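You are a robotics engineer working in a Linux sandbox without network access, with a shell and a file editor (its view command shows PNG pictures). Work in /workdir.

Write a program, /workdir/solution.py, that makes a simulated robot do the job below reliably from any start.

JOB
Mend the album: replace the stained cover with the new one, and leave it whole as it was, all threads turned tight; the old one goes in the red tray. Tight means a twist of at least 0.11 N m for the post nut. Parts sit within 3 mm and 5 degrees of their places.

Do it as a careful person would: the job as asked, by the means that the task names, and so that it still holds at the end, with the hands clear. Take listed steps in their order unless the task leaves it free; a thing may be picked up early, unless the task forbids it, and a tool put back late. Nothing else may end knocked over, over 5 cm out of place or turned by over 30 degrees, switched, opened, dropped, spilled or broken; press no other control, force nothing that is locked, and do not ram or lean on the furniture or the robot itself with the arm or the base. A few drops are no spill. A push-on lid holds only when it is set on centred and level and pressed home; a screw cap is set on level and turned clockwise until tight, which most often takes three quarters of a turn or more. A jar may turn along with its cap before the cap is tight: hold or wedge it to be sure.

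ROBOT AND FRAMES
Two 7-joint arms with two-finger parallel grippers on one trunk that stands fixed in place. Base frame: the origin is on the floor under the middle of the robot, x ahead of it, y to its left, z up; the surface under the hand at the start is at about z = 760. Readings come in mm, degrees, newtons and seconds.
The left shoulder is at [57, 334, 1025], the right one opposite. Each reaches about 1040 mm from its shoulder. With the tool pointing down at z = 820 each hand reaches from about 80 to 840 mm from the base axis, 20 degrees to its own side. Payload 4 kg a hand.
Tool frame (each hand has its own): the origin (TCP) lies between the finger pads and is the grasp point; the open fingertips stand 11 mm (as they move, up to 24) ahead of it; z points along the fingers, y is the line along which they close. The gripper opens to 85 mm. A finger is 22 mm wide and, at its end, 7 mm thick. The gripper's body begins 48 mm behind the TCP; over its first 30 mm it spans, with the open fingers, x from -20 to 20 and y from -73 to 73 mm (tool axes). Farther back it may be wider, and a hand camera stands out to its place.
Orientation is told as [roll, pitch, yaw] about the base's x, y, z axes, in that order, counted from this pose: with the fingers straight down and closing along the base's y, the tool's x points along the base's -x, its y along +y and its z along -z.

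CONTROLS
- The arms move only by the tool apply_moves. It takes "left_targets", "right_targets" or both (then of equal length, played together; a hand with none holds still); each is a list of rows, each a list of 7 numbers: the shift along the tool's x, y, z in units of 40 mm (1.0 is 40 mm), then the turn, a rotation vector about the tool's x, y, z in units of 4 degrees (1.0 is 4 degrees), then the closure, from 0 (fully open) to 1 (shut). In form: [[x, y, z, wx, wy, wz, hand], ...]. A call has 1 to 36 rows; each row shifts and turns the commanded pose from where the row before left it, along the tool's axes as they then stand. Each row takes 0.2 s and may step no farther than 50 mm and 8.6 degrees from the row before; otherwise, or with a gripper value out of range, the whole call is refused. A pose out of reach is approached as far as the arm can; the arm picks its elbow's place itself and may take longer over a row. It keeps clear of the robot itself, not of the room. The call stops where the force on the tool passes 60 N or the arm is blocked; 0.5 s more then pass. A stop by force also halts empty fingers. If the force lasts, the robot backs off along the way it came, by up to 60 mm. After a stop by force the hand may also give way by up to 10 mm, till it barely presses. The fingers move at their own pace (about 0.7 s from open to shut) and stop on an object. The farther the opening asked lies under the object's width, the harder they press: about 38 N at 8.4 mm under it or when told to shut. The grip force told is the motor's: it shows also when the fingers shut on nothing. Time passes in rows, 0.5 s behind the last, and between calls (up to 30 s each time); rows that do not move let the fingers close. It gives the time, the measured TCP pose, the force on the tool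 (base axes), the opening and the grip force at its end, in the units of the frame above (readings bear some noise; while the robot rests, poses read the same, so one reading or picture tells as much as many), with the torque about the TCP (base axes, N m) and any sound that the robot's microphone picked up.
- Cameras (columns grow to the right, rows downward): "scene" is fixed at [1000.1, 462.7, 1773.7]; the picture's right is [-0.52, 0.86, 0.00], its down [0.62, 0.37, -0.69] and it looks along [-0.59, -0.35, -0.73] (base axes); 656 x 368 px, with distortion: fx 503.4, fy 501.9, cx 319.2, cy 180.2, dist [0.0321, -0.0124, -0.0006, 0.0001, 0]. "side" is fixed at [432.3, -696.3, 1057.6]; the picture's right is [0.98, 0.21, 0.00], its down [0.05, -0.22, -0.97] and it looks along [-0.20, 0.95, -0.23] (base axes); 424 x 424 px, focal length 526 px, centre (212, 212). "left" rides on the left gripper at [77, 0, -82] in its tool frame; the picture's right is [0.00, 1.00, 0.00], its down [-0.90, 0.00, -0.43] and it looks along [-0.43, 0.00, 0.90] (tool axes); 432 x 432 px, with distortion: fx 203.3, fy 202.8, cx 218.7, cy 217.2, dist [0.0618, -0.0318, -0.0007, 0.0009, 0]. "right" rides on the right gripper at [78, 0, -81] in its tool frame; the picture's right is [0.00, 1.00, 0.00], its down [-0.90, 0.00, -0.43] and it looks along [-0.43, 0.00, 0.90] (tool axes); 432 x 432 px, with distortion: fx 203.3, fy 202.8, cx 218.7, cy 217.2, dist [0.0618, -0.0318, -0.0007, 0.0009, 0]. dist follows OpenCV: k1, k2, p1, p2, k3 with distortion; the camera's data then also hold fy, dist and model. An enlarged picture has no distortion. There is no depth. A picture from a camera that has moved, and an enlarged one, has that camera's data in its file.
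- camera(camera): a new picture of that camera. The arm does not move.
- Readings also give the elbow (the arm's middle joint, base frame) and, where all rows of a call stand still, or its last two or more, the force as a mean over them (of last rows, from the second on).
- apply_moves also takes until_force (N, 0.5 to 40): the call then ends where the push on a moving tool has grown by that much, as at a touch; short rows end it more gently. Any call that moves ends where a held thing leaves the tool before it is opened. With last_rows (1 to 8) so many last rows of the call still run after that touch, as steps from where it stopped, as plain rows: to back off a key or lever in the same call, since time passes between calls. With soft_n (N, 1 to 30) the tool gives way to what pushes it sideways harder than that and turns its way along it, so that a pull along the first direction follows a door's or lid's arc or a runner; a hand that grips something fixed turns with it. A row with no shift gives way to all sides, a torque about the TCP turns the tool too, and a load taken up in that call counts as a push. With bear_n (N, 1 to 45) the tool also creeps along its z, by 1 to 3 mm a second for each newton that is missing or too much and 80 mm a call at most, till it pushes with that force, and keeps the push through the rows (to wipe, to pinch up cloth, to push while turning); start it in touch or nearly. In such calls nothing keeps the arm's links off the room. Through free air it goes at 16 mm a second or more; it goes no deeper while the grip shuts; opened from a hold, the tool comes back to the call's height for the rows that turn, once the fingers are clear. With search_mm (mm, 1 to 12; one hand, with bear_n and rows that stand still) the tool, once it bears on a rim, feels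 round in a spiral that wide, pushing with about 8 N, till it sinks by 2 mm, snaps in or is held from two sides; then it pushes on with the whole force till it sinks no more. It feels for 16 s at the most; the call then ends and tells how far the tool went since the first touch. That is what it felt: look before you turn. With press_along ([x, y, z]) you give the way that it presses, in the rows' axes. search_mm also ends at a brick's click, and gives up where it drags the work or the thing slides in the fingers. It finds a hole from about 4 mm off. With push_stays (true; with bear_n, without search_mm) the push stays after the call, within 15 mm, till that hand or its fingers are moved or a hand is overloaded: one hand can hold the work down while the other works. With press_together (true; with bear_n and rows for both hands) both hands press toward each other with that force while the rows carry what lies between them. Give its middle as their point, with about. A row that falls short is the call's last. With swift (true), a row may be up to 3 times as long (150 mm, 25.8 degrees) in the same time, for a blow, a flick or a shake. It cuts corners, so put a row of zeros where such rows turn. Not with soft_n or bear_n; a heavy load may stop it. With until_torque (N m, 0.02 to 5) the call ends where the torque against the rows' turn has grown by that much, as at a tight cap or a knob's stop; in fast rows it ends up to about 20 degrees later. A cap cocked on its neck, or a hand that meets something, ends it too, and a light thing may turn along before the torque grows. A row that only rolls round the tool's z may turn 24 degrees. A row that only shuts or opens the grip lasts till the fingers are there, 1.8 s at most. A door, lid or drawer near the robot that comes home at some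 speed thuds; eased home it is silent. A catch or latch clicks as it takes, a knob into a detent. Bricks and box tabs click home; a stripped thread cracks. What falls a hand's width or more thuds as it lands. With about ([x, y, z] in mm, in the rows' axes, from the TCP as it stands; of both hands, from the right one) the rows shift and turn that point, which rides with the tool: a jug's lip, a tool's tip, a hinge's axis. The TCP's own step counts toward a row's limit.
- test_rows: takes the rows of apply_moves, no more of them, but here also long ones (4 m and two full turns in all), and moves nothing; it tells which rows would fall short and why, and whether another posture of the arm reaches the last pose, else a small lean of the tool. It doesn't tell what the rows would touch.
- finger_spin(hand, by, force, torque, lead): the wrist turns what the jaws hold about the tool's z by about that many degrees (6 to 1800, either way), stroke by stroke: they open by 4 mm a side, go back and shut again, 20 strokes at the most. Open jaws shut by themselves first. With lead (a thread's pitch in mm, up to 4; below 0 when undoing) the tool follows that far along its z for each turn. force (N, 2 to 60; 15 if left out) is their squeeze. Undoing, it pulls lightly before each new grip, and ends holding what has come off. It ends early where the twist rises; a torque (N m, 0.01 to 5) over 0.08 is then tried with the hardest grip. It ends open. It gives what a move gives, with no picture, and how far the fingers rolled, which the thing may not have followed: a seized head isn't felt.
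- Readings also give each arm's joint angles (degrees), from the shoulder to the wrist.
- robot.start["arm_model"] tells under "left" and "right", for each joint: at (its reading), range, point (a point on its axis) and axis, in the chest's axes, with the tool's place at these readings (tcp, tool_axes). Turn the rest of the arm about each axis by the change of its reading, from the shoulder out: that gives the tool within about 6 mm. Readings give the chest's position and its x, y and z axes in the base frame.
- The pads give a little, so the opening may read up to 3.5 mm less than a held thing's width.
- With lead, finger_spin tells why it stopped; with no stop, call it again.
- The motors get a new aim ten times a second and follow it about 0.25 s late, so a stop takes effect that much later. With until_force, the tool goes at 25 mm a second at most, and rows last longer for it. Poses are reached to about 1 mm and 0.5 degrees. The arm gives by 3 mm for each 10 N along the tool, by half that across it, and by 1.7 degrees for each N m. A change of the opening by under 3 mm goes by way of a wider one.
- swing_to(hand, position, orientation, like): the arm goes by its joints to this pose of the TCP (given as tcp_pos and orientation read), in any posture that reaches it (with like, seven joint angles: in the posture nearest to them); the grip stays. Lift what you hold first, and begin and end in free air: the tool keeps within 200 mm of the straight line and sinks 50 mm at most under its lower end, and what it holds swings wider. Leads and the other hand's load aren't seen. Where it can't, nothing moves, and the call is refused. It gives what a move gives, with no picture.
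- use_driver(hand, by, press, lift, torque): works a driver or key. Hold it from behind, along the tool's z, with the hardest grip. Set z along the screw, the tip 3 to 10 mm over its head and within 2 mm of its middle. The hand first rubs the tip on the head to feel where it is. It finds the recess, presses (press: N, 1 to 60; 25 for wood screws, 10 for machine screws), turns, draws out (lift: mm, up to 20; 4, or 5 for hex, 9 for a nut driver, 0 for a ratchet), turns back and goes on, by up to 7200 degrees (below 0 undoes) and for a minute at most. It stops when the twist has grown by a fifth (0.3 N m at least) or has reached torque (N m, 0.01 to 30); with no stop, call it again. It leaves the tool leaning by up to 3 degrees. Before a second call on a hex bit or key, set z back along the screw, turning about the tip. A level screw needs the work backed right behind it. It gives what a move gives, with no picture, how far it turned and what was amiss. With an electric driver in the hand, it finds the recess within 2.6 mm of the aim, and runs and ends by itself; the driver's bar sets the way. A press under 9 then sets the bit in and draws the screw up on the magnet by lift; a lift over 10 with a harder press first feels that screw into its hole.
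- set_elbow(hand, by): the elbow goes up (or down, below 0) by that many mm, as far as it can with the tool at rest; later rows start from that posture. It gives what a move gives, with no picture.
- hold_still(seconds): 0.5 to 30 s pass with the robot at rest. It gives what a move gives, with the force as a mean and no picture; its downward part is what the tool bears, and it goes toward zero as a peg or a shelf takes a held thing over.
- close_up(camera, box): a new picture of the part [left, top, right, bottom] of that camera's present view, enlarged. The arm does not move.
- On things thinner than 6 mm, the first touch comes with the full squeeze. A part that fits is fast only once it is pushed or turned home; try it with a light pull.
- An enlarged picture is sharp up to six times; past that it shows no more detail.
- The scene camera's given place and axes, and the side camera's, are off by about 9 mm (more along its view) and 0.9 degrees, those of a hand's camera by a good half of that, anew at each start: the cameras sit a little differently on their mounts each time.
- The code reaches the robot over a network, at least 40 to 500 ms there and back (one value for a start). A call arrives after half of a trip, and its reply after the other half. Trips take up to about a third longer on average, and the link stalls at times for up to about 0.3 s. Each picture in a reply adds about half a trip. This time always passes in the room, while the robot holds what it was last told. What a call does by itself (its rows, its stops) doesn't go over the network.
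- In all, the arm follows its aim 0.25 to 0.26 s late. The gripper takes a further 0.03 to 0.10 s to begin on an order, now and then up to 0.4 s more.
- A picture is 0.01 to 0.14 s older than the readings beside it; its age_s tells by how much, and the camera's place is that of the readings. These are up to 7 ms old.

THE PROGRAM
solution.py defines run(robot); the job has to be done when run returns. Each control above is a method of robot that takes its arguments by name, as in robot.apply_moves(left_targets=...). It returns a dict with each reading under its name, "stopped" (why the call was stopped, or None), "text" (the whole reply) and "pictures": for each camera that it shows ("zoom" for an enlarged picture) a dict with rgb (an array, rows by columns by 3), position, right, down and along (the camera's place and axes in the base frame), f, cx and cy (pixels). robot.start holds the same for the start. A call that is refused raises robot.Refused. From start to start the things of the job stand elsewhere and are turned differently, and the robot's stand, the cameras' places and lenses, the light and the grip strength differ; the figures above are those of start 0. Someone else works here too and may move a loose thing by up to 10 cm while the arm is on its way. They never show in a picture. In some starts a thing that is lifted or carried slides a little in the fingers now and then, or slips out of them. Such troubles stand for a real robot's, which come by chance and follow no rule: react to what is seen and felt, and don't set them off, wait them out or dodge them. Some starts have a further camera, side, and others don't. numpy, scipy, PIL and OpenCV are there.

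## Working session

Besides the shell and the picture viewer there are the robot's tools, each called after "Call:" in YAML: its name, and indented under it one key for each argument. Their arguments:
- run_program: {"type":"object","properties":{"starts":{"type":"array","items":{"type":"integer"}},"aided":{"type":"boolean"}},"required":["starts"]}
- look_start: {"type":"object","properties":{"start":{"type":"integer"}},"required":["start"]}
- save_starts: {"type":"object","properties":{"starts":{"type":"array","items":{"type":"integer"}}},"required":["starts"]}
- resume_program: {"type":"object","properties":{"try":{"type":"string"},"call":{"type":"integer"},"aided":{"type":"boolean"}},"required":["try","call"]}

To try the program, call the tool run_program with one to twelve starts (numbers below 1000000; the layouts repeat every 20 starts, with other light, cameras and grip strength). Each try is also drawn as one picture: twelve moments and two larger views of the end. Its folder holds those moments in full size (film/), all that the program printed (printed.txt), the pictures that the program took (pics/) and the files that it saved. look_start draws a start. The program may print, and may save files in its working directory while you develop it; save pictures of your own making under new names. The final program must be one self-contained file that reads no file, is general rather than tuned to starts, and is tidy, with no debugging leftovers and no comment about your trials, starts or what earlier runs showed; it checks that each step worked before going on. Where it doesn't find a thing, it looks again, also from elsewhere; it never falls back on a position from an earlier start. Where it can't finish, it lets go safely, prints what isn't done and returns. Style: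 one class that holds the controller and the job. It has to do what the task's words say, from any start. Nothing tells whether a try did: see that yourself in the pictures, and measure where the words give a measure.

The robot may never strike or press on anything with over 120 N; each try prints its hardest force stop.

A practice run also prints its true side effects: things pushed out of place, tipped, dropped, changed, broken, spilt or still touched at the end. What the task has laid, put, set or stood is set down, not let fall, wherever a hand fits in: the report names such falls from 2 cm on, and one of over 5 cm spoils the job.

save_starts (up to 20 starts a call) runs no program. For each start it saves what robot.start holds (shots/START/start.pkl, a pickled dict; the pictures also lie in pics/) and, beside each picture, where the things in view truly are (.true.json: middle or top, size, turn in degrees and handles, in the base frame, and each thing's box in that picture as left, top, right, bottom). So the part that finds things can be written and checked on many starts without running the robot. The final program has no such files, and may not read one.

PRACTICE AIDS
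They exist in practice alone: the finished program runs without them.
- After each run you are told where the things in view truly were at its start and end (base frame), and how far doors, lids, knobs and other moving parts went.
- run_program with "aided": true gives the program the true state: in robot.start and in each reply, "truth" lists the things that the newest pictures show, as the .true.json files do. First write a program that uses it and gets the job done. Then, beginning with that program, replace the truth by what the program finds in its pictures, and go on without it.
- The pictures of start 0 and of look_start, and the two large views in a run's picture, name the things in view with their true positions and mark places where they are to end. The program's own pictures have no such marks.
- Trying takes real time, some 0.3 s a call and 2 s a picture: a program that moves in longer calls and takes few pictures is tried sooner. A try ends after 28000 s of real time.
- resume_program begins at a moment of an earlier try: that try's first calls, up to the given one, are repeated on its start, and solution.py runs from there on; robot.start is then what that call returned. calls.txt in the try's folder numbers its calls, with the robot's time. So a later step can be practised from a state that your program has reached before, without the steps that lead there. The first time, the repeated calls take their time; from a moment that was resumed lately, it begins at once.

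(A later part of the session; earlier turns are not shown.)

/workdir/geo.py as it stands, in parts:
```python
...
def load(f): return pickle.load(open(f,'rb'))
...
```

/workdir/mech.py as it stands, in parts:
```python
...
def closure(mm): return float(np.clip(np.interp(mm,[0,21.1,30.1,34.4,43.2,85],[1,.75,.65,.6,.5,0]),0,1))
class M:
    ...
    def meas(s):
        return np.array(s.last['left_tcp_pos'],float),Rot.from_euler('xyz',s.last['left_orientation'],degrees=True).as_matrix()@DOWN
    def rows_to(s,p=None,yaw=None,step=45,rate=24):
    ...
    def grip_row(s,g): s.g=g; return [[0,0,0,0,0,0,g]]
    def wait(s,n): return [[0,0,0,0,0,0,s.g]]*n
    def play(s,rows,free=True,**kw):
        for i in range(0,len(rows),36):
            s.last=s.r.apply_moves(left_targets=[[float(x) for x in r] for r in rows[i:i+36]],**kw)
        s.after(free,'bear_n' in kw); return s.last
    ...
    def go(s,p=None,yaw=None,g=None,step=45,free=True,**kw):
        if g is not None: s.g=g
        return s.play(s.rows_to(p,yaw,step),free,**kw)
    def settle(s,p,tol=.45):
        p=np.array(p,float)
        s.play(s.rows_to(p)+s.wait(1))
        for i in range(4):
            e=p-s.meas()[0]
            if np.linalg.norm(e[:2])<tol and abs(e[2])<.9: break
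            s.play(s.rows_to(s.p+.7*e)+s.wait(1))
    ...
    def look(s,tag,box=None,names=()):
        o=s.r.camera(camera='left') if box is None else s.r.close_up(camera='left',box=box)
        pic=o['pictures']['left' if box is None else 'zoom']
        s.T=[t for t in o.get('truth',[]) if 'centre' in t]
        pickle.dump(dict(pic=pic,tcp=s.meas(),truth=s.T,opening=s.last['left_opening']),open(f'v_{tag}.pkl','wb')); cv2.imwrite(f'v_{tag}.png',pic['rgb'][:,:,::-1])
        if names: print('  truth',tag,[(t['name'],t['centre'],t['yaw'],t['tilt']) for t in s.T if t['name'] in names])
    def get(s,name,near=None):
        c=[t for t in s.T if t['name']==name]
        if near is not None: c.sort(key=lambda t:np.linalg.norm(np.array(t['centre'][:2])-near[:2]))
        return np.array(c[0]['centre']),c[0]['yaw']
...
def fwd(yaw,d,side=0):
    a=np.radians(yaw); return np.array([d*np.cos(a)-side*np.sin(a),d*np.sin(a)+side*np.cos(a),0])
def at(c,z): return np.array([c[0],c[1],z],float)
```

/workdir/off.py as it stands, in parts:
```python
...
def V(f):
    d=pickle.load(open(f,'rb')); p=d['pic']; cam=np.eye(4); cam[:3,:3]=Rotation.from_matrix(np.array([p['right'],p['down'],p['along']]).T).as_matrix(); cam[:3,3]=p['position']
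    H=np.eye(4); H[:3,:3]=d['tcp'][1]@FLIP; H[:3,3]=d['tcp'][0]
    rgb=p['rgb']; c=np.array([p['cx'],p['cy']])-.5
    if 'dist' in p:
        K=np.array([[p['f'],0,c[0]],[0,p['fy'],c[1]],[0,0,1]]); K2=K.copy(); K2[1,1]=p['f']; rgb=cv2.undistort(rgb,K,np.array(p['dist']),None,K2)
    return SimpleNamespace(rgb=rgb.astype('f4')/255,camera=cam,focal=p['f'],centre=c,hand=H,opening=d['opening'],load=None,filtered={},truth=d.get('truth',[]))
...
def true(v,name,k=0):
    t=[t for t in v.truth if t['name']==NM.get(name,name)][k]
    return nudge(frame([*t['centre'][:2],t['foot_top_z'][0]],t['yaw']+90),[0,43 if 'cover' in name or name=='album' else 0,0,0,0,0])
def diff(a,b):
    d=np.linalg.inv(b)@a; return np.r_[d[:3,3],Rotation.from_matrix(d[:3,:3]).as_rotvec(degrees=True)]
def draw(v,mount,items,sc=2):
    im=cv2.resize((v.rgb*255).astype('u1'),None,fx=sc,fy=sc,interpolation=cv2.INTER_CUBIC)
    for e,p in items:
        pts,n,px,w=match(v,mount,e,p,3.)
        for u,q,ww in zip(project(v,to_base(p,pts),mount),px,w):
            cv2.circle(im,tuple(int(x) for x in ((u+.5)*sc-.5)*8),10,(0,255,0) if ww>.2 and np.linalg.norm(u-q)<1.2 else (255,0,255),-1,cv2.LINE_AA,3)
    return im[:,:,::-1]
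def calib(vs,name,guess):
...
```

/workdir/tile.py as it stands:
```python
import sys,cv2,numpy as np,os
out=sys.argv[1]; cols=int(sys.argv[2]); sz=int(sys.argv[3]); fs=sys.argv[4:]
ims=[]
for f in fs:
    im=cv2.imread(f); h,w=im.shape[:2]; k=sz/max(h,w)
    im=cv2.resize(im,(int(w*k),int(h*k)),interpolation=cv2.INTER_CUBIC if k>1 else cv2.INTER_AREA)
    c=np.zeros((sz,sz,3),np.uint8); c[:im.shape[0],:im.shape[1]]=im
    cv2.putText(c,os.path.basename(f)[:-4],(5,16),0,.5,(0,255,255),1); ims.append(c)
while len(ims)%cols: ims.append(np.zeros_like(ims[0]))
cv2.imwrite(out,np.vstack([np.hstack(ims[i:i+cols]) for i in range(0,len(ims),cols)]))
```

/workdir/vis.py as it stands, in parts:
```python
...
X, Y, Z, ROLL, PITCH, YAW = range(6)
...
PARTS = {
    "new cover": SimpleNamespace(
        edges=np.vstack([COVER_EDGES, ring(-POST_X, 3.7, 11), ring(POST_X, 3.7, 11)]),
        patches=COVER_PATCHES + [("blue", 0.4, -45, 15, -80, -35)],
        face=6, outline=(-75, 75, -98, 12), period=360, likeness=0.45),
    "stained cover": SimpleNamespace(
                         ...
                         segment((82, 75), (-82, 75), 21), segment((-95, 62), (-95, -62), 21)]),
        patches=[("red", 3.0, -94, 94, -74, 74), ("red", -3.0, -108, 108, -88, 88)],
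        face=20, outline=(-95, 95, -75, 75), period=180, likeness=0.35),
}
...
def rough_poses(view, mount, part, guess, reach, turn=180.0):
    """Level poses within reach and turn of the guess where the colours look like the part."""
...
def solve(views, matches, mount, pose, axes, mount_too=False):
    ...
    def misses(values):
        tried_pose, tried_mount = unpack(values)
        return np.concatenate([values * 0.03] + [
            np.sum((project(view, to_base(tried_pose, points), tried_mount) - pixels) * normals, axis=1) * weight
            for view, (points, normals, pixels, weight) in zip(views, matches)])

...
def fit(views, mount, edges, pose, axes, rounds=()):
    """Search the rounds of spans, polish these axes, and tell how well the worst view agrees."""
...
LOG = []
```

View /workdir/t.png

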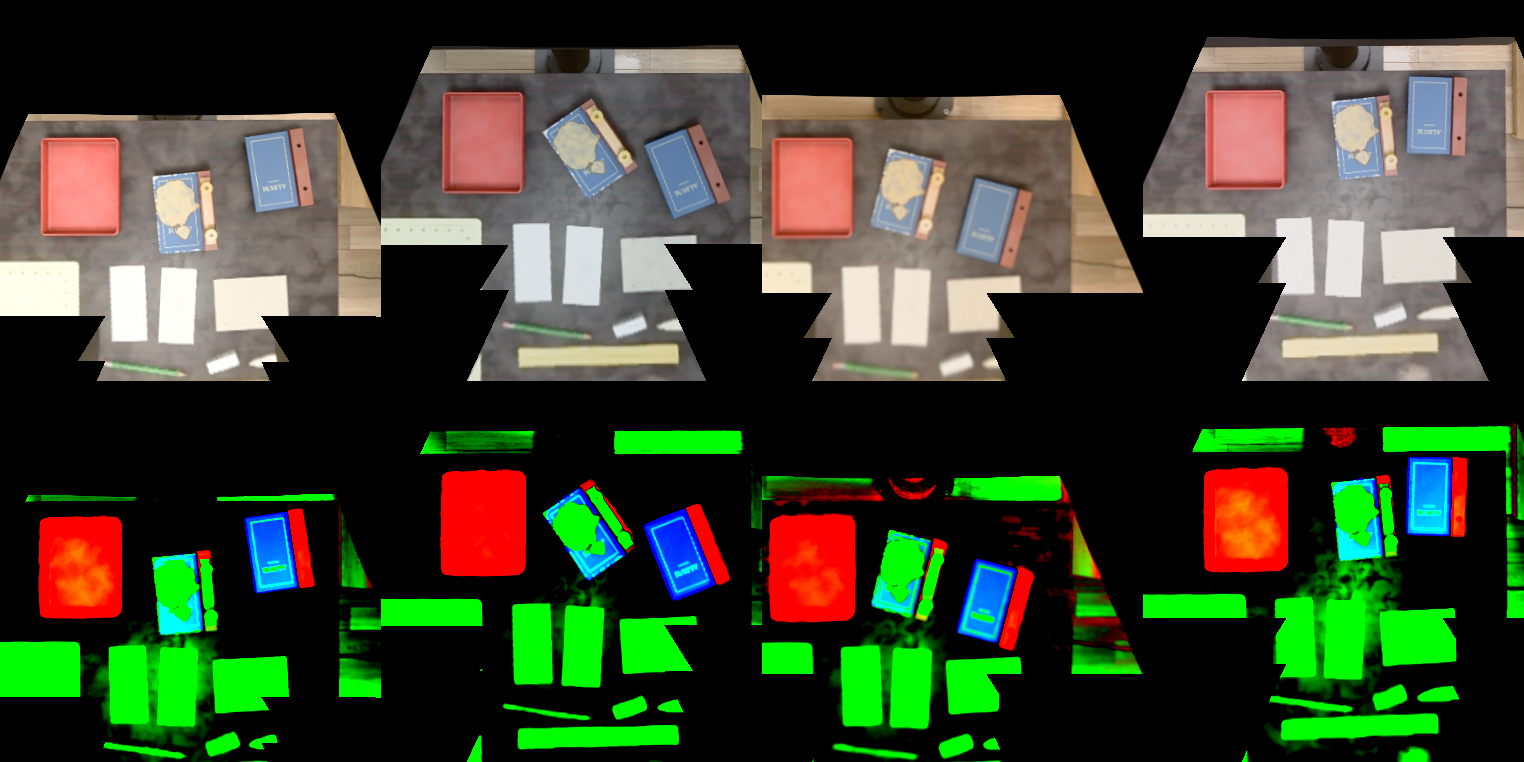

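```bash
cd /workdir && python3 - <<'EOF'
s=open('vis.py').read()
s=s.replace('''patches=[("red", 3.0, -94, 94, -74, 74), ("red", -3.0, -108, 108, -88, 88)],
        face=20, outline=(-95, 95, -75, 75), period=180, likeness=0.35),''','''patches=[("red", 1.5, -96, 96, -76, 76), ("red", -1.0, -120, 120, -100, 100)],
        face=18, outline=(-95, 95, -75, 75), period=180, likeness=0.45),''')
s=s.replace("return np.concatenate([values * 0.03] + [","return np.concatenate([values * 0.03, tried_mount * np.repeat([0.05, 0.5], 3)] + [")
open('vis.py','w').write(s)
EOF
cat > t2.py <<'EOF'
from off import *
R='runs/007_start0/v_'
vs=[V(R+f'cal{k}.pkl') for k in range(4)]+[V(R+'over.pkl')]
p,m,q=calib(vs,'new cover',true(vs[0],'new cover')); print(diff(p,true(vs[0],'new cover')),m,q)
pickle.dump(m,open('m007.pkl','wb'))
ims=[]
for f,n,k in [('alb0','stained cover',0),('nut0','nut',0),('nut1','nut',0),('parked0','nut',0),('nonuts','strip',0),('strippark','strip',0),('striplift','strip',0),('bare','album',0),('bare2','album',0),('over','tray',0),('nutoff0','nut',0),('oldlift','stained cover',0)]:
    v=V(R+f+'.pkl'); part=PARTS[n]
    if n=='nut': k=int(np.argmin([np.linalg.norm(np.array(t['centre'][:2])-v.hand[:2,3]) for t in v.truth if t['name']=='post nut']))
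    T=true(v,n,k)
    LOG.clear(); c=rough_poses(v,m,part,T,40)
    p,q=fit([v],m,part.edges,T,[X,Y,YAW] if n!='nut' else [X,Y],[{X:2,Y:2}])
    p2,q2=fit([v],m,part.edges,p,[X,Y,Z,YAW] if n!='nut' else [X,Y,Z])
    print(f,n,LOG,[diff(x,T)[[0,1,5]].round() for x in c[:1]],diff(p,T)[[0,1,5]],round(q,2),diff(p2,T)[[0,1,2,5]],round(q2,2))
    ims.append(draw(v,m,[(part.edges,p)],1.2))
cv2.imwrite('t.png',np.vstack([np.hstack(ims[i:i+4]) for i in (0,4,8)]))
EOF
python3 t2.py
```

```text
[-0.31  0.58  0.    0.    0.    0.31] [ -0.79   1.24 -13.31   0.28  -0.41  -0.09] [0.99, 1.0, 1.0, 1.0, 1.0]
alb0 stained cover [0.59] [array([-3.,  0., -0.])] [ 0.62  0.3  -0.51] 0.81 [ 0.6   0.23 -0.21 -0.51] 0.84
nut0 nut [0.43] [array([-15.,  -1.,  -0.])] [ 0.26 -0.45 -0.  ] 0.71 [ 2.72 -0.35 -3.25 -0.  ] 0.73
nut1 nut [0.48] [array([-16.,   0.,  -0.])] [ 0.78 -0.08 -0.  ] 0.76 [ 2.56 -0.23 -1.97 -0.  ] 0.71
parked0 nut [] [] [ 0.29 -0.02 -0.  ] 0.86 [ 0.46 -1.81 -3.72 -0.  ] 0.89
nonuts strip [0.76] [array([1., 1., 2.])] [ 0.06  0.44 -0.03] 0.82 [ 0.06  0.44  0.18 -0.03] 0.83
strippark strip [0.82] [array([ 1., -1., -2.])] [ 0.51 -0.28 -0.14] 1.0 [ 0.26 -0.28  1.   -0.15] 1.0
striplift strip [0.74] [array([-7., -1., -2.])] [-0.28 -0.31  0.  ] 0.72 [-1.11 -0.32  1.9   0.01] 0.78
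bare album [0.87] [array([3., 2., 0.])] [0.54 0.99 0.2 ] 0.68 [0.77 1.46 1.29 0.09] 0.68
bare2 album [0.95] [array([3., 4., 0.])] [0.49 1.42 0.09] 0.65 [0.64 1.69 1.46 0.06] 0.71
over tray [0.77] [array([-2.,  4.,  2.])] [-0.98 -1.24 -0.09] 0.5 [ 0.65  4.35  7.73 -0.09] 1.0
nutoff0 nut [0.51] [array([ 3., 20.,  0.])] [-0.66 -0.56  0.  ] 0.68 [-0.41 -2.08 -2.01  0.  ] 0.71
oldlift stained cover [] [] [ 0.66 -0.47 -0.25] 0.77 [ 0.7  -0.49 -0.37 -0.25] 0.77
```

View /workdir/t.png

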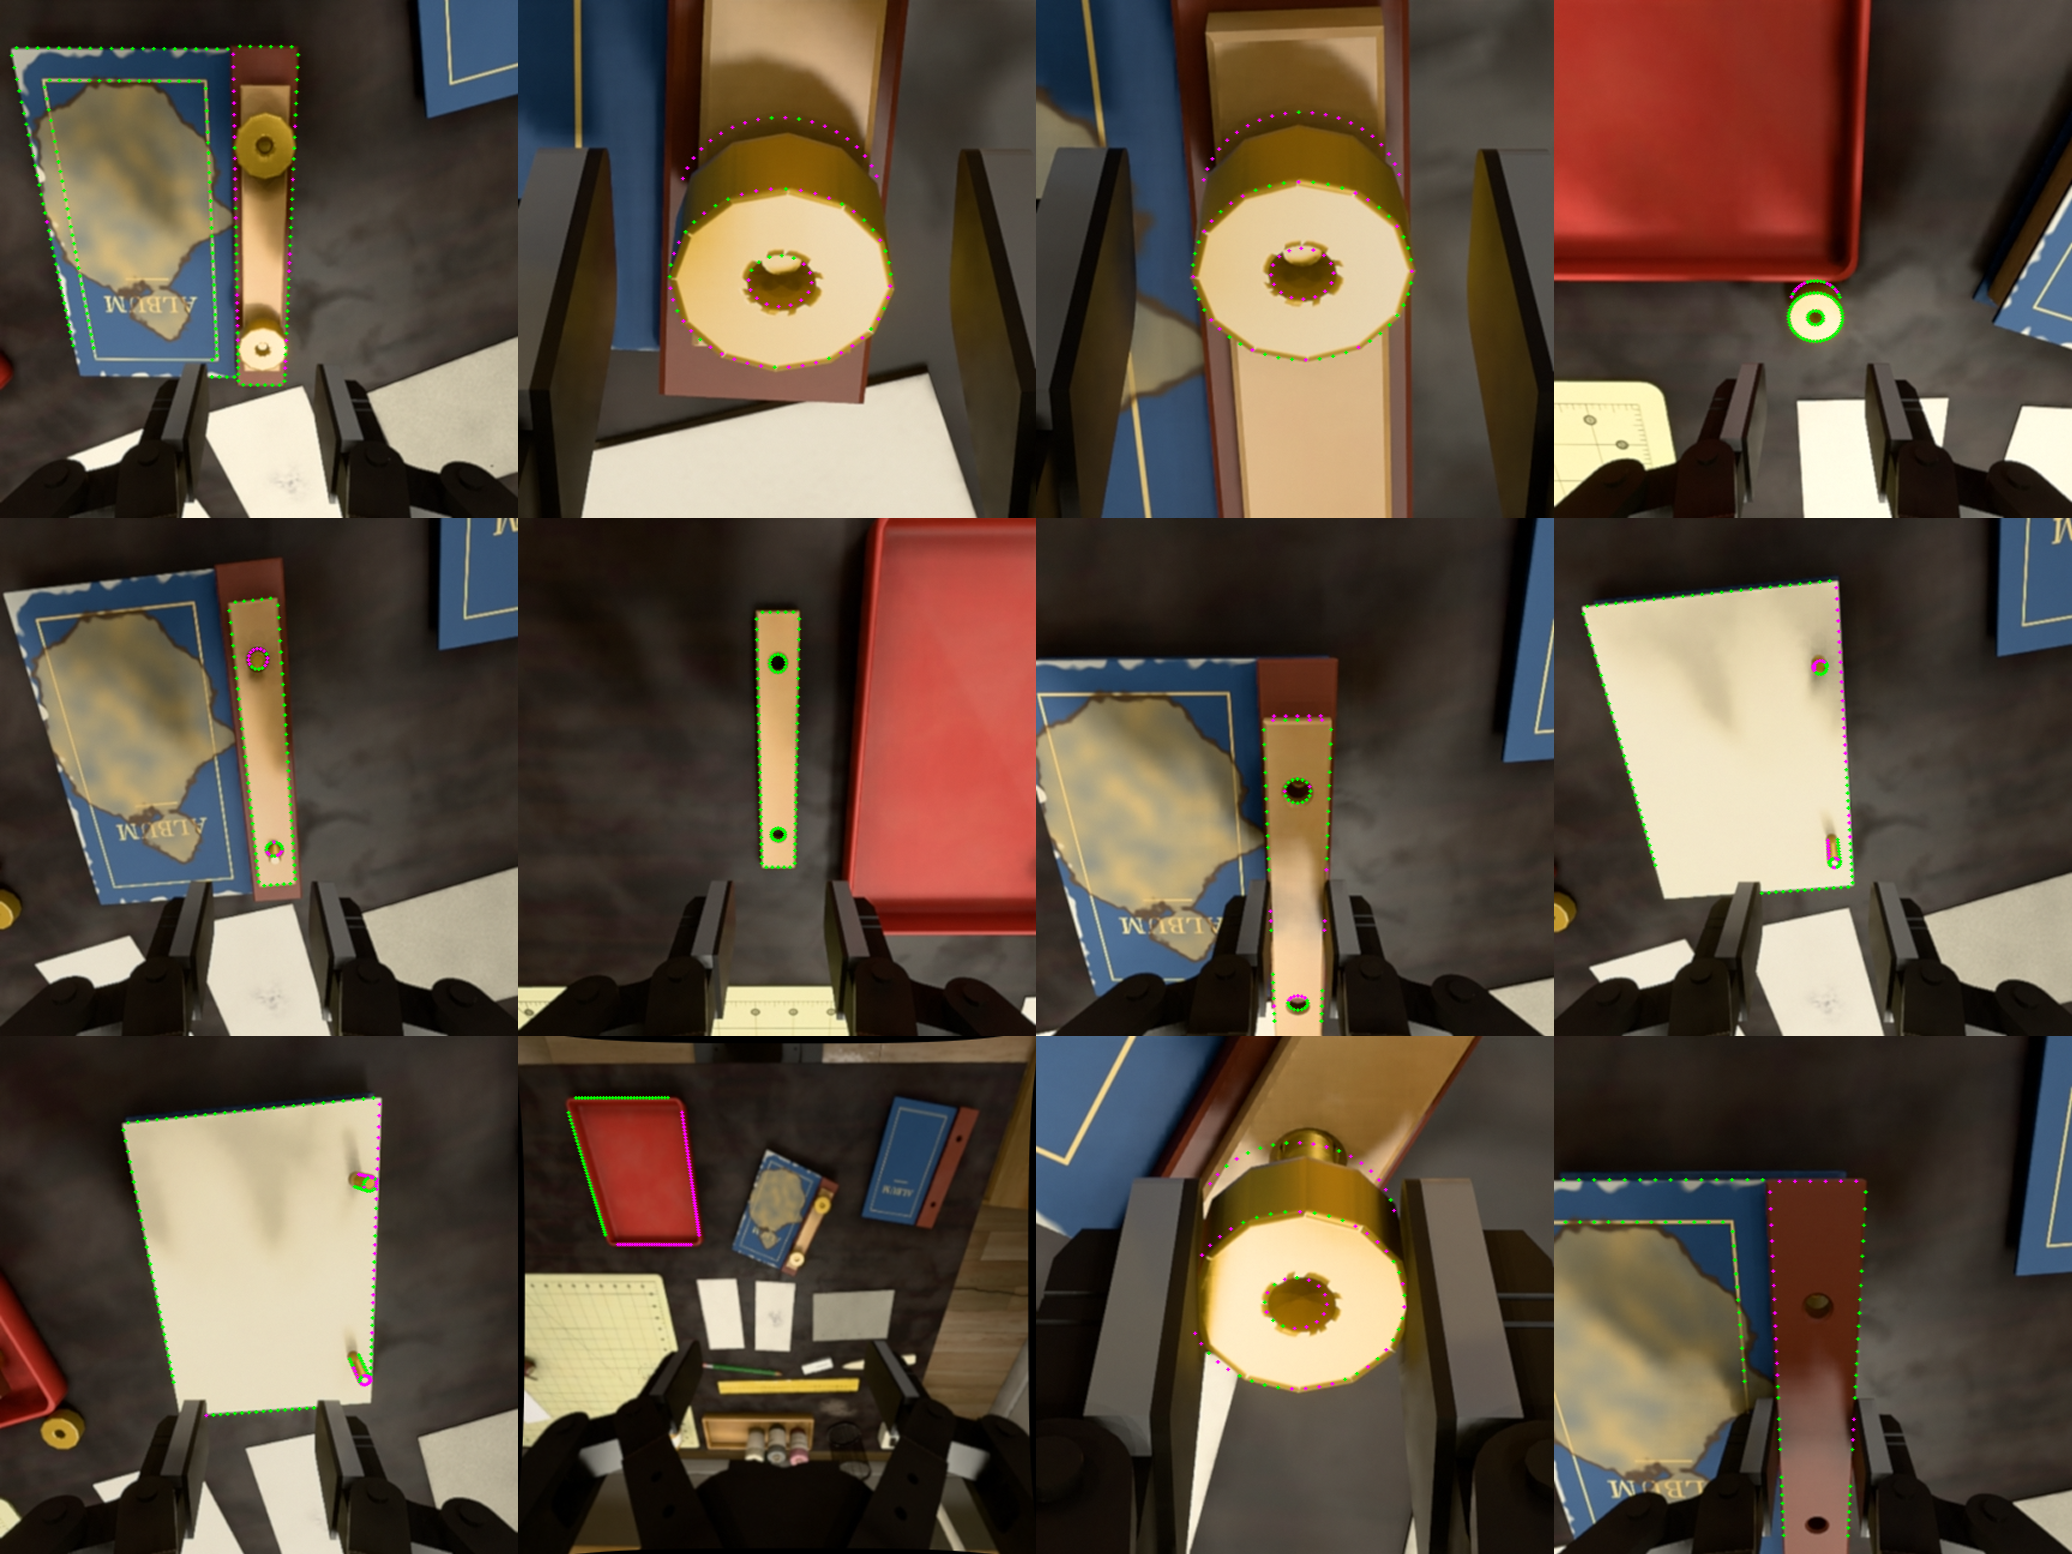

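```bash
cd /workdir && cat > exp.py <<'EOF'

def run(robot):
    m=M(robot); m.T=[t for t in robot.start['truth'] if 'centre' in t]; K={}
    p=np.array(robot.start['right_tcp_pos']); d=(np.array([400,-400,1080])-p)/8/40
    robot.apply_moves(right_targets=[[-d[0],d[1],-d[2],0,0,0,0]]*8)
    def see(tag,c=None,r=90):
        box=None
        if c is not None:
            p,R=m.meas(); l=R.T@(np.array(c)-p)-[77,0,-82]; z=l@[-.43,0,.9]
            u=218+203*l[1]/z; v=217+203*(l@[-.9,0,-.43])/z; h=min(max(36,203*r/z+14),215)
            u,v=np.clip([u,v],h,431-h); box=[int(u-h),int(v-h),int(u-h)+int(2*h),int(v-h)+int(2*h)]
        m.look(tag,box)
        for t in m.T: K[t['name']]=(np.array(t['centre']),t['yaw']+90)
    def st(tag):
        o=m.last; print(tag,o['t'],o['left_tcp_pos'],round(m.yaw),'Fz',o['left_contact_force'][2],'T',o['left_torque'][2],'op',o['left_opening'],(o['stopped'] or '')[:60],'alb',K['album'][1])
    def goto(p,yaw=None,**k):
        m.go(p,yaw,**k); m.play(m.wait(1))
        if 'left the tool' in (m.last['stopped'] or '') : raise SystemExit
    def O(n='album'): return K[n][0]+fwd(K[n][1],0,43),K[n][1]
    goto([450,50,1080],0); see('over')
    P,y=O(); C=at(K['album'][0],790)
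    for k,(dy,f,s,z) in enumerate([(0,30,50,920),(0,30,-50,880),(100,20,0,950),(190,30,0,880)]):
        goto(at(C,z)+fwd(y+dy,f,s),y+dy); see(f'cal{k}',C,100)
    Tr=K['red tray'][0]; parks=[Tr+[122,70,0],Tr+[122,10,0]]; SP=Tr+[0,-108,0]
    for k,sg in enumerate((-1,1)):
        P,y=O(); n=P+fwd(y,42*sg)
        goto(at(n,850)+fwd(-20,72),-20,g=closure(31)); see(f'u{k}top',at(n,810),16); n,_=m.get('post nut',n)
        m.go(at(n,850)); m.settle(at(n,825)); see(f'u{k}pre',at(n,810),16)
        for i in range(8):
            m.play(m.grip_row(.82)+m.rows_to(None,268),False)
            if i<7: m.play(m.grip_row(closure(30))+m.rows_to(None,-20)); m.settle(at(n,825+.8*(i+1)),.7)
        m.play(m.rows_to(m.p+[0,0,8])+m.wait(4),False); see(f'u{k}off',m.p-[0,0,14],16); st('pull')
        m.go(at(parks[k],840),268-36*5,step=30); m.go(at(parks[k],791)); m.go(at(parks[k],778),step=2,until_force=2.5); st('down')
        m.play(m.grip_row(closure(32))+m.rows_to(at(parks[k],860))); see(f'u{k}parked',at(parks[k],770),40)
    P,y=O(); goto(at(P,880)+fwd(y,40),y); see('s_view',at(P,799),75); S,ys=K['spine strip']
    m.go(at(S,840),ys); m.settle(at(S,818)); see('s_pre',at(S,799)-fwd(ys,15),70); m.play(m.grip_row(closure(12))+m.wait(1),False)
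    m.go(at(S,838),step=6); m.go(at(SP,838),0,step=30); m.go(at(SP,791)); m.go(at(SP,778),step=2,until_force=2.5)
    m.play(m.grip_row(closure(34))+m.rows_to(at(SP,860)))
    goto(at(P,880)+fwd(y,40),y); see('o_view',at(K['album'][0],790),100); G,yc=O('stained cover')
    m.go(at(G,840),yc); m.settle(at(G,810.5)); see('o_pre',at(G,790)+fwd(yc,-15,-30),85); m.play(m.grip_row(1.)+m.wait(1),False)
    m.go(at(G,842),step=6); G=Tr+[0,43,0]; goto(at(G,850)+[30,0,0],0,step=30); see('o_tray'); m.go(at(G,842)); m.go(at(G,800)); m.go(at(G,785),step=2,until_force=2.5); st('tray')
    m.play(m.grip_row(closure(34))+m.rows_to(at(G,900))); goto(at(Tr,930)+[40,0,0]); see('intray',Tr,130)
    P,y=O(); goto(at(P,880)+fwd(y,40),y); see('bare',at(K['album'][0],790),100)
    def lower(tag,P,z0,z1,ok):
        for j,off in enumerate([(0,0),(.9,0),(-.9,0),(0,.9),(0,-.9),(.9,.9),(-.9,-.9),(-.9,.9),(.9,-.9)]):
            m.settle(at(P,z0)+[*off,0],.3); m.go(at(m.p,z1),step=2,until_force=2.5); st(f'{tag}{off}')
            if m.meas()[0][2]<ok: return
            m.go(at(m.p,z0))
        raise SystemExit
    G,yn=O('new cover'); goto(at(G,880)+fwd(yn,40),yn); see('n_view',K['new cover'][0],100); G,yn=O('new cover')
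    m.go(at(G,840)); m.settle(at(G,800.5)); see('n_pre',at(G,780)+fwd(yn,-15,-30),85); m.play(m.grip_row(1.)+m.wait(1),False); m.go(at(G,845),step=15)
    goto(at(P,845)+fwd(y,55,-45),y,step=30); see('n_hold',at(P,795)+fwd(y,-10,0),65); see('n_hand',m.p+fwd(y,-15,-30)-[0,0,20],85)
    P,y=O(); goto(at(P,841),y); see('n_above',m.p+fwd(y,-15,-30)-[0,0,20],85)
    lower('cover',P,840,805,813); m.play(m.grip_row(closure(34))+m.rows_to(at(P,860)))
    goto(at(P,880)+fwd(y,40),y); see('n_on',at(K['album'][0],790),100); print(K['album'],K['new cover'])
    goto(at(SP,860)+[40,0,0],0); see('t_view',at(SP,766),75); S,ys=K['spine strip']
    m.go(at(S,830),ys); m.settle(at(S,785.3)); see('t_pre',at(S,766)-fwd(ys,15),70); m.play(m.grip_row(closure(12))+m.wait(1),False); m.go(at(S,842),step=15)
    P,y=O(); goto(at(P,842)+fwd(y,55,-45),y,step=30); see('t_hold',at(P,800)+fwd(y,-10,0),65)
    goto(at(P,837)); see('t_above',m.p+fwd(y,-15)-[0,0,20],70)
    lower('strip',P,837,812,821); m.play(m.grip_row(closure(31))+m.rows_to(at(P,860)))
    goto(at(P,880)+fwd(y,40),y); see('t_on',at(P,799),75); print(K['album'],K['spine strip'])
    for k,sg in enumerate((-1,1)):
        U=parks[k]; goto(at(U,860),88); goto(at(U,830)+fwd(88,72)); see(f'r{k}top',at(U,770),16); U,_=m.get('post nut',U)
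        m.go(at(U,830)); m.settle(at(U,786)); see(f'r{k}pre',at(U,770),16); m.play(m.grip_row(.85)+m.wait(1),False); see(f'r{k}grip',at(U,770),16)
        P,y=O(); Q=P+fwd(y,42*sg); m.go(at(U,842),step=20); goto(at(Q,842)+fwd(268,72),268,step=30); see(f'r{k}post',at(Q,805),12)
        P,y=O(); Q=P+fwd(y,42*sg); goto(at(Q,845)+fwd(268,30)); see(f'r{k}post2',at(Q,805),12)
        goto(at(Q,839)); see(f'r{k}above',m.p-[0,0,17],16)
        lower('nut',Q,838,828,833); tot=0
        for i in range(11):
            y0=m.yaw; z0=m.meas()[0][2]
            if tot<2000: m.play(m.grip_row(.85)+m.rows_to(m.p-[0,0,1.2],-20),False)
            else: m.play(m.grip_row(1.)+m.rows_to(None,-20,rate=8),False,bear_n=9,until_torque=.22)
            tot+=y0-m.yaw
            if i==1: m.play(m.rows_to(m.p+[0,0,3])+m.wait(4),False); st(' pull'); m.play(m.rows_to(m.p-[0,0,3]),False)
            if i in(0,3) or i>5: see('x',m.p-[0,0,14],16); st(f' on{i} {tot:.0f}'); print('    ',m.get('post nut',Q))
            if m.last['stopped']: break
            m.play(m.grip_row(closure(30))+m.rows_to(None,268)); m.settle(at(m.p,max(825,831-tot/360)),.7)
        for i in range(2): m.play(m.rows_to(None,m.yaw-4,rate=2),False,bear_n=9); see('x',m.p-[0,0,14],16); st(' more'); print('    ',m.get('post nut',Q))
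        m.play(m.grip_row(closure(34))+m.rows_to(at(m.p,870)))
    P,y=O(); goto(at(P,880)+fwd(y,40),y); see('final',at(K['album'][0],790),100); goto(at(P,880)+fwd(y,40,-70),y); see('final2',at(P,799),75); print(list(m.last.keys()))
EOF
cat mech.py exp.py > solution.py
```

```text
(no output)
```

Call:
run_program:
  starts: [2,3,4,5]
  aided: true

```text
start 2: the program crashed; ended at 10 s after 4 calls; force stops 0; side effects: none; picture: runs/013_start2/film.png
truly, at the start (base frame, mm): album middle [388.0, 83.0, 784.0], turned -55.0 degrees; new cover middle [431.0, 265.0, 777.0], turned -68.0 degrees; spine strip middle [363.0, 118.0, 796.0], turned -55.0 degrees; post nut middle [329.0, 94.0, 805.0], turned -55.0 degrees; post nut middle [398.0, 142.0, 805.0], turned -55.0 degrees; stained cover middle [388.0, 83.0, 787.0], turned -55.0 degrees; red tray top [377.0, -120.0, 764.0], turned -90.0 degrees; red tray middle [377.0, -120.0, 771.0], turned -90.0 degrees; blank board middle [615.0, -30.0, 761.0], turned 2.0 degrees; cover board middle [615.0, 220.0, 761.0], turned -87.0 degrees; blank board middle [620.0, 70.0, 761.0], turned -3.0 degrees; bone folder middle [725.0, 288.0, 763.0], turned -82.0 degrees
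truly, at the end (base frame, mm): album middle [388.0, 83.0, 784.0], turned -55.0 degrees; new cover middle [431.0, 265.0, 777.0], turned -68.0 degrees; spine strip middle [363.0, 118.0, 796.0], turned -55.0 degrees; post nut middle [329.0, 94.0, 805.0], turned -55.0 degrees; post nut middle [398.0, 142.0, 805.0], turned -55.0 degrees; stained cover middle [388.0, 83.0, 787.0], turned -55.0 degrees; red tray top [377.0, -120.0, 764.0], turned -90.0 degrees; blank board middle [620.0, 70.0, 761.0], turned -3.0 degrees; red tray middle [377.0, -120.0, 771.0], turned -90.0 degrees; blank board middle [615.0, -30.0, 761.0], turned 2.0 degrees; cover board middle [615.0, 220.0, 761.0], turned -87.0 degrees; red thread middle [618.0, -551.0, 763.0]; red thread tail middle [608.0, -571.0, 763.0]; eraser middle [730.0, 160.0, 766.0], turned -70.0 degrees; pencil middle [745.0, 0.0, 764.0], turned 82.0 degrees
Traceback (most recent call last):
  File "solution.py", line 88, in run
    goto([450,50,1080],0); see('over')
                           ~~~^^^^^^^^
  File "solution.py", line 81, in see
    for t in m.T: K[t['name']]=(np.array(t['centre']),t['yaw']+90)
                                                      ~^^^^^^^
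KeyError: 'yaw'

start 3: the program ran to its end; ended at 312 s after 142 calls; force stops 0; side effects: none; picture: runs/013_start3/film.png
truly, at the start (base frame, mm): album middle [488.0, -36.0, 784.0], turned -104.0 degrees; new cover middle [545.0, 131.0, 777.0], turned -105.0 degrees; spine strip middle [499.0, 6.0, 796.0], turned -104.0 degrees; post nut middle [458.0, 16.0, 805.0], turned -104.0 degrees; post nut middle [540.0, -4.0, 805.0], turned -104.0 degrees; stained cover middle [488.0, -36.0, 787.0], turned -104.0 degrees; red tray top [477.0, -220.0, 764.0], turned -90.0 degrees; red tray middle [477.0, -220.0, 771.0], turned -90.0 degrees; cover board middle [715.0, 120.0, 761.0], turned -87.0 degrees; blank board middle [720.0, -30.0, 761.0], turned -3.0 degrees
truly, at the end (base frame, mm): album middle [491.0, -38.0, 784.0], turned -100.0 degrees; new cover middle [535.0, -102.0, 787.0], turned -100.0 degrees; spine strip middle [476.0, -273.0, 767.0], turned -92.0 degrees; post nut middle [599.0, -151.0, 766.0], turned -129.0 degrees; post nut middle [586.0, -177.0, 766.0], turned -93.0 degrees; stained cover middle [477.0, -221.0, 773.0], turned -90.0 degrees; red tray top [474.0, -221.0, 764.0], turned -89.0 degrees; blank board middle [720.0, -30.0, 761.0], turned -3.0 degrees; cover rest middle [545.0, 131.0, 766.0], turned -15.0 degrees; red tray middle [474.0, -221.0, 771.0], turned -89.0 degrees; blank board middle [715.0, -130.0, 761.0], turned 2.0 degrees; cover board middle [715.0, 120.0, 761.0], turned -87.0 degrees; pencil middle [845.0, -100.0, 764.0], turned 82.0 degrees; eraser middle [830.0, 60.0, 766.0], turned -70.0 degrees; ruler middle [895.0, 0.0, 761.0], turned -88.0 degrees; bone folder middle [825.0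, 188.0, 763.0], turned -82.0 degrees
pull 115.5 [458.0, 16.2, 838.3] 268 Fz -0.3 T -0.01 op 21.0  alb -13.0
down 124.1 [598.3, -151.0, 785.5] 88 Fz 0.5 T 0.0 op 21.0 stopped in row 6 (left hand): the force on the tool changed  alb -13.0
pull 228.5 [539.5, -3.2, 838.0] 268 Fz -0.7 T 0.02 op 20.7  alb -10.0
down 239.4 [585.4, -176.5, 827.9] 119 Fz -1.1 T -0.02 op 20.7  alb -10.0
tray 287.6 [476.9, -178.3, 796.7] 0 Fz -1.0 T 0.01 op 24.7 stopped in row 5 (left hand): the force on the tool changed  alb -10.0

start 4: the program crashed; ended at 16 s after 5 calls; force stops 0; side effects: none; picture: runs/013_start4/film.png
truly, at the start (base frame, mm): album middle [374.0, 111.0, 784.0], turned -84.0 degrees; new cover middle [333.0, 252.0, 777.0], turned -92.0 degrees; spine strip middle [370.0, 154.0, 796.0], turned -84.0 degrees; post nut middle [328.0, 150.0, 805.0], turned -84.0 degrees; post nut middle [411.0, 158.0, 805.0], turned -84.0 degrees; stained cover middle [374.0, 111.0, 787.0], turned -84.0 degrees; red tray top [377.0, -120.0, 764.0], turned -90.0 degrees; red tray middle [377.0, -120.0, 771.0], turned -90.0 degrees; cover rest middle [333.0, 252.0, 766.0], turned -2.0 degrees; blank board middle [615.0, -30.0, 761.0], turned 2.0 degrees; cover board middle [615.0, 220.0, 761.0], turned -87.0 degrees; blank board middle [620.0, 70.0, 761.0], turned -3.0 degrees; bone folder middle [725.0, 288.0, 763.0], turned -82.0 degrees; eraser middle [730.0, 160.0, 766.0], turned -70.0 degrees
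truly, at the end (base frame, mm): album middle [374.0, 111.0, 784.0], turned -84.0 degrees; new cover middle [333.0, 252.0, 777.0], turned -92.0 degrees; spine strip middle [370.0, 154.0, 796.0], turned -84.0 degrees; post nut middle [328.0, 150.0, 805.0], turned -84.0 degrees; post nut middle [411.0, 158.0, 805.0], turned -84.0 degrees; stained cover middle [374.0, 111.0, 787.0], turned -84.0 degrees; red tray top [377.0, -120.0, 764.0], turned -90.0 degrees; blank board middle [620.0, 70.0, 761.0], turned -3.0 degrees; red tray middle [377.0, -120.0, 771.0], turned -90.0 degrees; blank board middle [615.0, -30.0, 761.0], turned 2.0 degrees; cover rest middle [333.0, 252.0, 766.0], turned -2.0 degrees; cover board middle [615.0, 220.0, 761.0], turned -87.0 degrees; red thread middle [618.0, -551.0, 763.0]; red thread tail middle [608.0, -571.0, 763.0]; eraser middle [730.0, 160.0, 766.0], turned -70.0 degrees; pencil middle [745.0, 0.0, 764.0], turned 82.0 degrees
Traceback (most recent call last):
  File "solution.py", line 88, in run
    goto([450,50,1080],0); see('over')
                           ~~~^^^^^^^^
  File "solution.py", line 81, in see
    for t in m.T: K[t['name']]=(np.array(t['centre']),t['yaw']+90)
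                                                      ~^^^^^^^
KeyError: 'yaw'

start 5: the program crashed; ended at 5 s after 4 calls; force stops 0; side effects: none; picture: runs/013_start5/film.png
truly, at the start (base frame, mm): album middle [412.0, 16.0, 784.0], turned -125.0 degrees; new cover middle [378.0, 227.0, 777.0], turned -101.0 degrees; spine strip middle [436.0, 52.0, 796.0], turned -125.0 degrees; post nut middle [402.0, 76.0, 805.0], turned -125.0 degrees; post nut middle [471.0, 28.0, 805.0], turned -125.0 degrees; stained cover middle [412.0, 16.0, 787.0], turned -125.0 degrees; red tray top [377.0, -170.0, 764.0], turned -90.0 degrees; cover board middle [615.0, 170.0, 761.0], turned -87.0 degrees; red tray middle [377.0, -170.0, 771.0], turned -90.0 degrees; bone folder middle [725.0, 238.0, 763.0], turned -82.0 degrees; blank board middle [615.0, -80.0, 761.0], turned 2.0 degrees; blank board middle [620.0, 20.0, 761.0], turned -3.0 degrees; eraser middle [730.0, 110.0, 766.0], turned -70.0 degrees; thread roll middle [802.0, -227.0, 783.0], turned -78.0 degrees; pencil middle [745.0, -50.0, 764.0], turned 82.0 degrees; ruler middle [795.0, 50.0, 761.0], turned -88.0 degrees
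truly, at the end (base frame, mm): album middle [412.0, 16.0, 784.0], turned -125.0 degrees; new cover middle [378.0, 227.0, 777.0], turned -101.0 degrees; spine strip middle [436.0, 52.0, 796.0], turned -125.0 degrees; post nut middle [402.0, 76.0, 805.0], turned -125.0 degrees; post nut middle [471.0, 28.0, 805.0], turned -125.0 degrees; stained cover middle [412.0, 16.0, 787.0], turned -125.0 degrees; red tray top [377.0, -170.0, 764.0], turned -90.0 degrees; blank board middle [620.0, 20.0, 761.0], turned -3.0 degrees; cover board middle [615.0, 170.0, 761.0], turned -87.0 degrees; blank board middle [615.0, -80.0, 761.0], turned 2.0 degrees; red tray middle [377.0, -170.0, 771.0], turned -90.0 degrees; eraser middle [730.0, 110.0, 766.0], turned -70.0 degrees; red thread middle [618.0, -601.0, 763.0]; red thread tail middle [608.0, -621.0, 763.0]; pencil middle [745.0, -50.0, 764.0], turned 82.0 degrees
Traceback (most recent call last):
  File "solution.py", line 88, in run
    goto([450,50,1080],0); see('over')
                           ~~~^^^^^^^^
  File "solution.py", line 81, in see
    for t in m.T: K[t['name']]=(np.array(t['centre']),t['yaw']+90)
                                                      ~^^^^^^^
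KeyError: 'yaw'
```

```bash
cd /workdir && tail -14 runs/013_start3/calls.txt | tr '\n' ';'; ls -t runs/013_start3/*.pkl | head -3; ls runs/013_start3/film; python3 tile.py t.png 3 520 runs/013_start3/v_{u0top,u0pre,n_pre}.png $(ls runs/013_start3/film/* | tail -3)
```

```text
129 297.3 s apply_moves;130 299.0 s apply_moves;131 299.2 s close_up;132 300.9 s apply_moves;133 301.8 s apply_moves;134 302.0 s close_up;135 303.2 s apply_moves;136 304.3 s apply_moves;137 305.4 s apply_moves;138 305.6 s close_up;139 307.2 s apply_moves;140 308.5 s apply_moves;141 310.8 s apply_moves;142 311.7 s apply_moves;runs/013_start3/v_n_pre.pkl
runs/013_start3/v_n_view.pkl
runs/013_start3/v_bare.pkl
00_0s.png
01_19s.png
02_41s.png
03_63s.png
04_86s.png
05_108s.png
06_130s.png
07_157s.png
08_192s.png
09_229s.png
10_268s.png
11_312s.png
```

View /workdir/t.png

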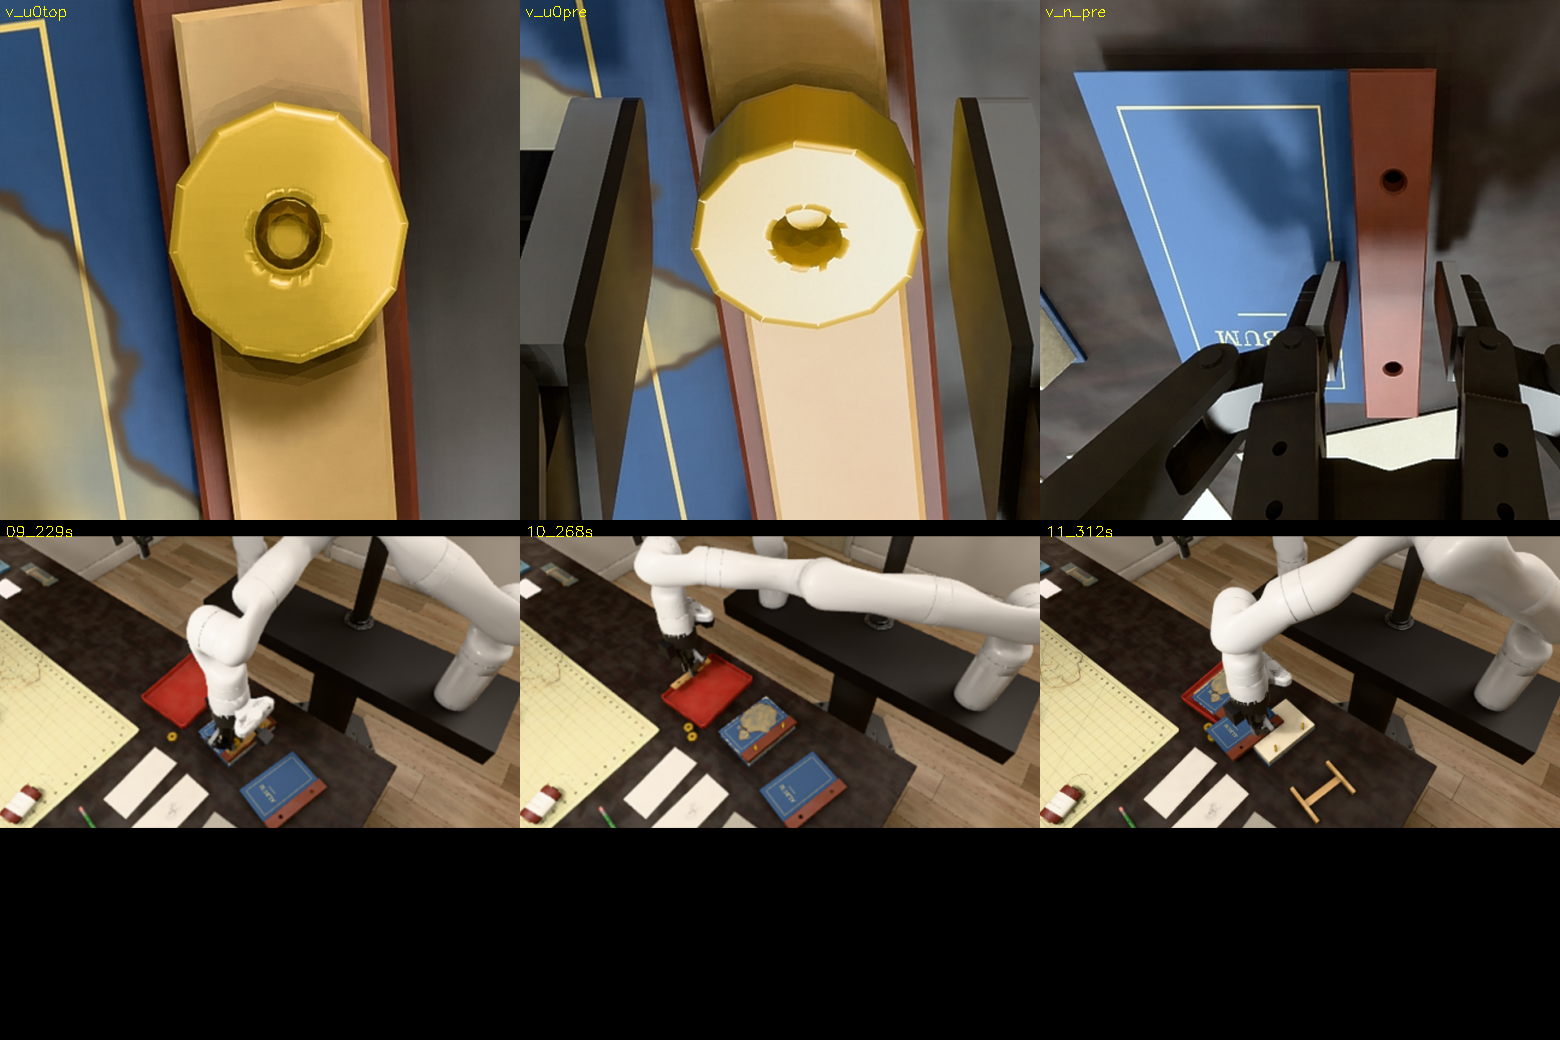

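```bash
cd /workdir
python3 - <<'EOF'
s=open('/workdir/exp.py').read()
s=s.replace("t['yaw']+90)\n    def st","t.get('yaw',0)+90)\n    def st")
s=s.replace("parks=[Tr+[122,70,0],Tr+[122,10,0]]; SP=Tr+[0,-108,0]","parks=[Tr+[122,70,0],Tr+[122,15,0]]; SP=at(K['new cover'][0],760)+[0,95,0]\n    if SP[1]-Tr[1]>495: SP=Tr+[0,-105,0]\n    print(SP,np.hypot(SP[0]-57,SP[1]-334))")
open('/workdir/exp.py','w').write(s)
EOF
cat mech.py exp.py > solution.py; python3 - <<'EOF'
import json,glob,numpy as np
for k in range(20):
    d=json.load(open(glob.glob(f'/workdir/shots/{k}/pics/*scene.true.json')[0])); d=d if isinstance(d,list) else d.get('things',d)
    T={t['name']:t for t in d if 'centre' in t}
    g=lambda n:(T[n]['centre'][:2],T[n]['yaw']+90) if n in T else None
    t=T['red tray']['centre']; print(k,g('red tray')[0],g('album'),g('new cover'),round(np.hypot(t[0]-57,t[1]+43-334)))
EOF
```

```text
0 [377.0, -120.0] ([430.0, 85.0], -23.0) ([362.0, 274.0], -9.0) 521
1 [477.0, -170.0] ([528.0, 35.0], 5.0) ([447.0, 220.0], 8.0) 624
2 [377.0, -120.0] ([388.0, 83.0], 35.0) ([431.0, 265.0], 22.0) 521
3 [477.0, -220.0] ([488.0, -36.0], -14.0) ([545.0, 131.0], -15.0) 661
4 [377.0, -120.0] ([374.0, 111.0], 6.0) ([333.0, 252.0], -2.0) 521
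5 [377.0, -170.0] ([412.0, 16.0], -35.0) ([378.0, 227.0], -11.0) 561
6 [377.0, -120.0] ([385.0, 77.0], 3.0) ([341.0, 215.0], -4.0) 521
7 [427.0, -70.0] ([418.0, 113.0], -12.0) ([449.0, 291.0], 24.0) 517
8 [377.0, -170.0] ([419.0, 64.0], -2.0) ([375.0, 227.0], -28.0) 561
9 [477.0, -220.0] ([500.0, -34.0], -20.0) ([489.0, 159.0], -1.0) 661
10 [427.0, -220.0] ([456.0, -15.0], 17.0) ([494.0, 150.0], -15.0) 631
11 [477.0, -170.0] ([506.0, 22.0], 12.0) ([476.0, 239.0], -12.0) 624
12 [477.0, -70.0] ([492.0, 133.0], -6.0) ([515.0, 317.0], -12.0) 554
13 [527.0, -120.0] ([560.0, 84.0], 35.0) ([526.0, 279.0], 23.0) 624
14 [477.0, -170.0] ([487.0, 55.0], 1.0) ([537.0, 232.0], 35.0) 624
15 [377.0, -170.0] ([376.0, 40.0], -19.0) ([372.0, 239.0], 29.0) 561
16 [477.0, -220.0] ([535.0, 10.0], 1.0) ([484.0, 180.0], -7.0) 661
17 [427.0, -220.0] ([453.0, -20.0], 22.0) ([494.0, 146.0], -5.0) 631
18 [377.0, -220.0] ([417.0, -29.0], 32.0) ([370.0, 178.0], -4.0) 603
19 [477.0, -120.0] ([477.0, 44.0], 4.0) ([500.0, 211.0], -28.0) 588
```

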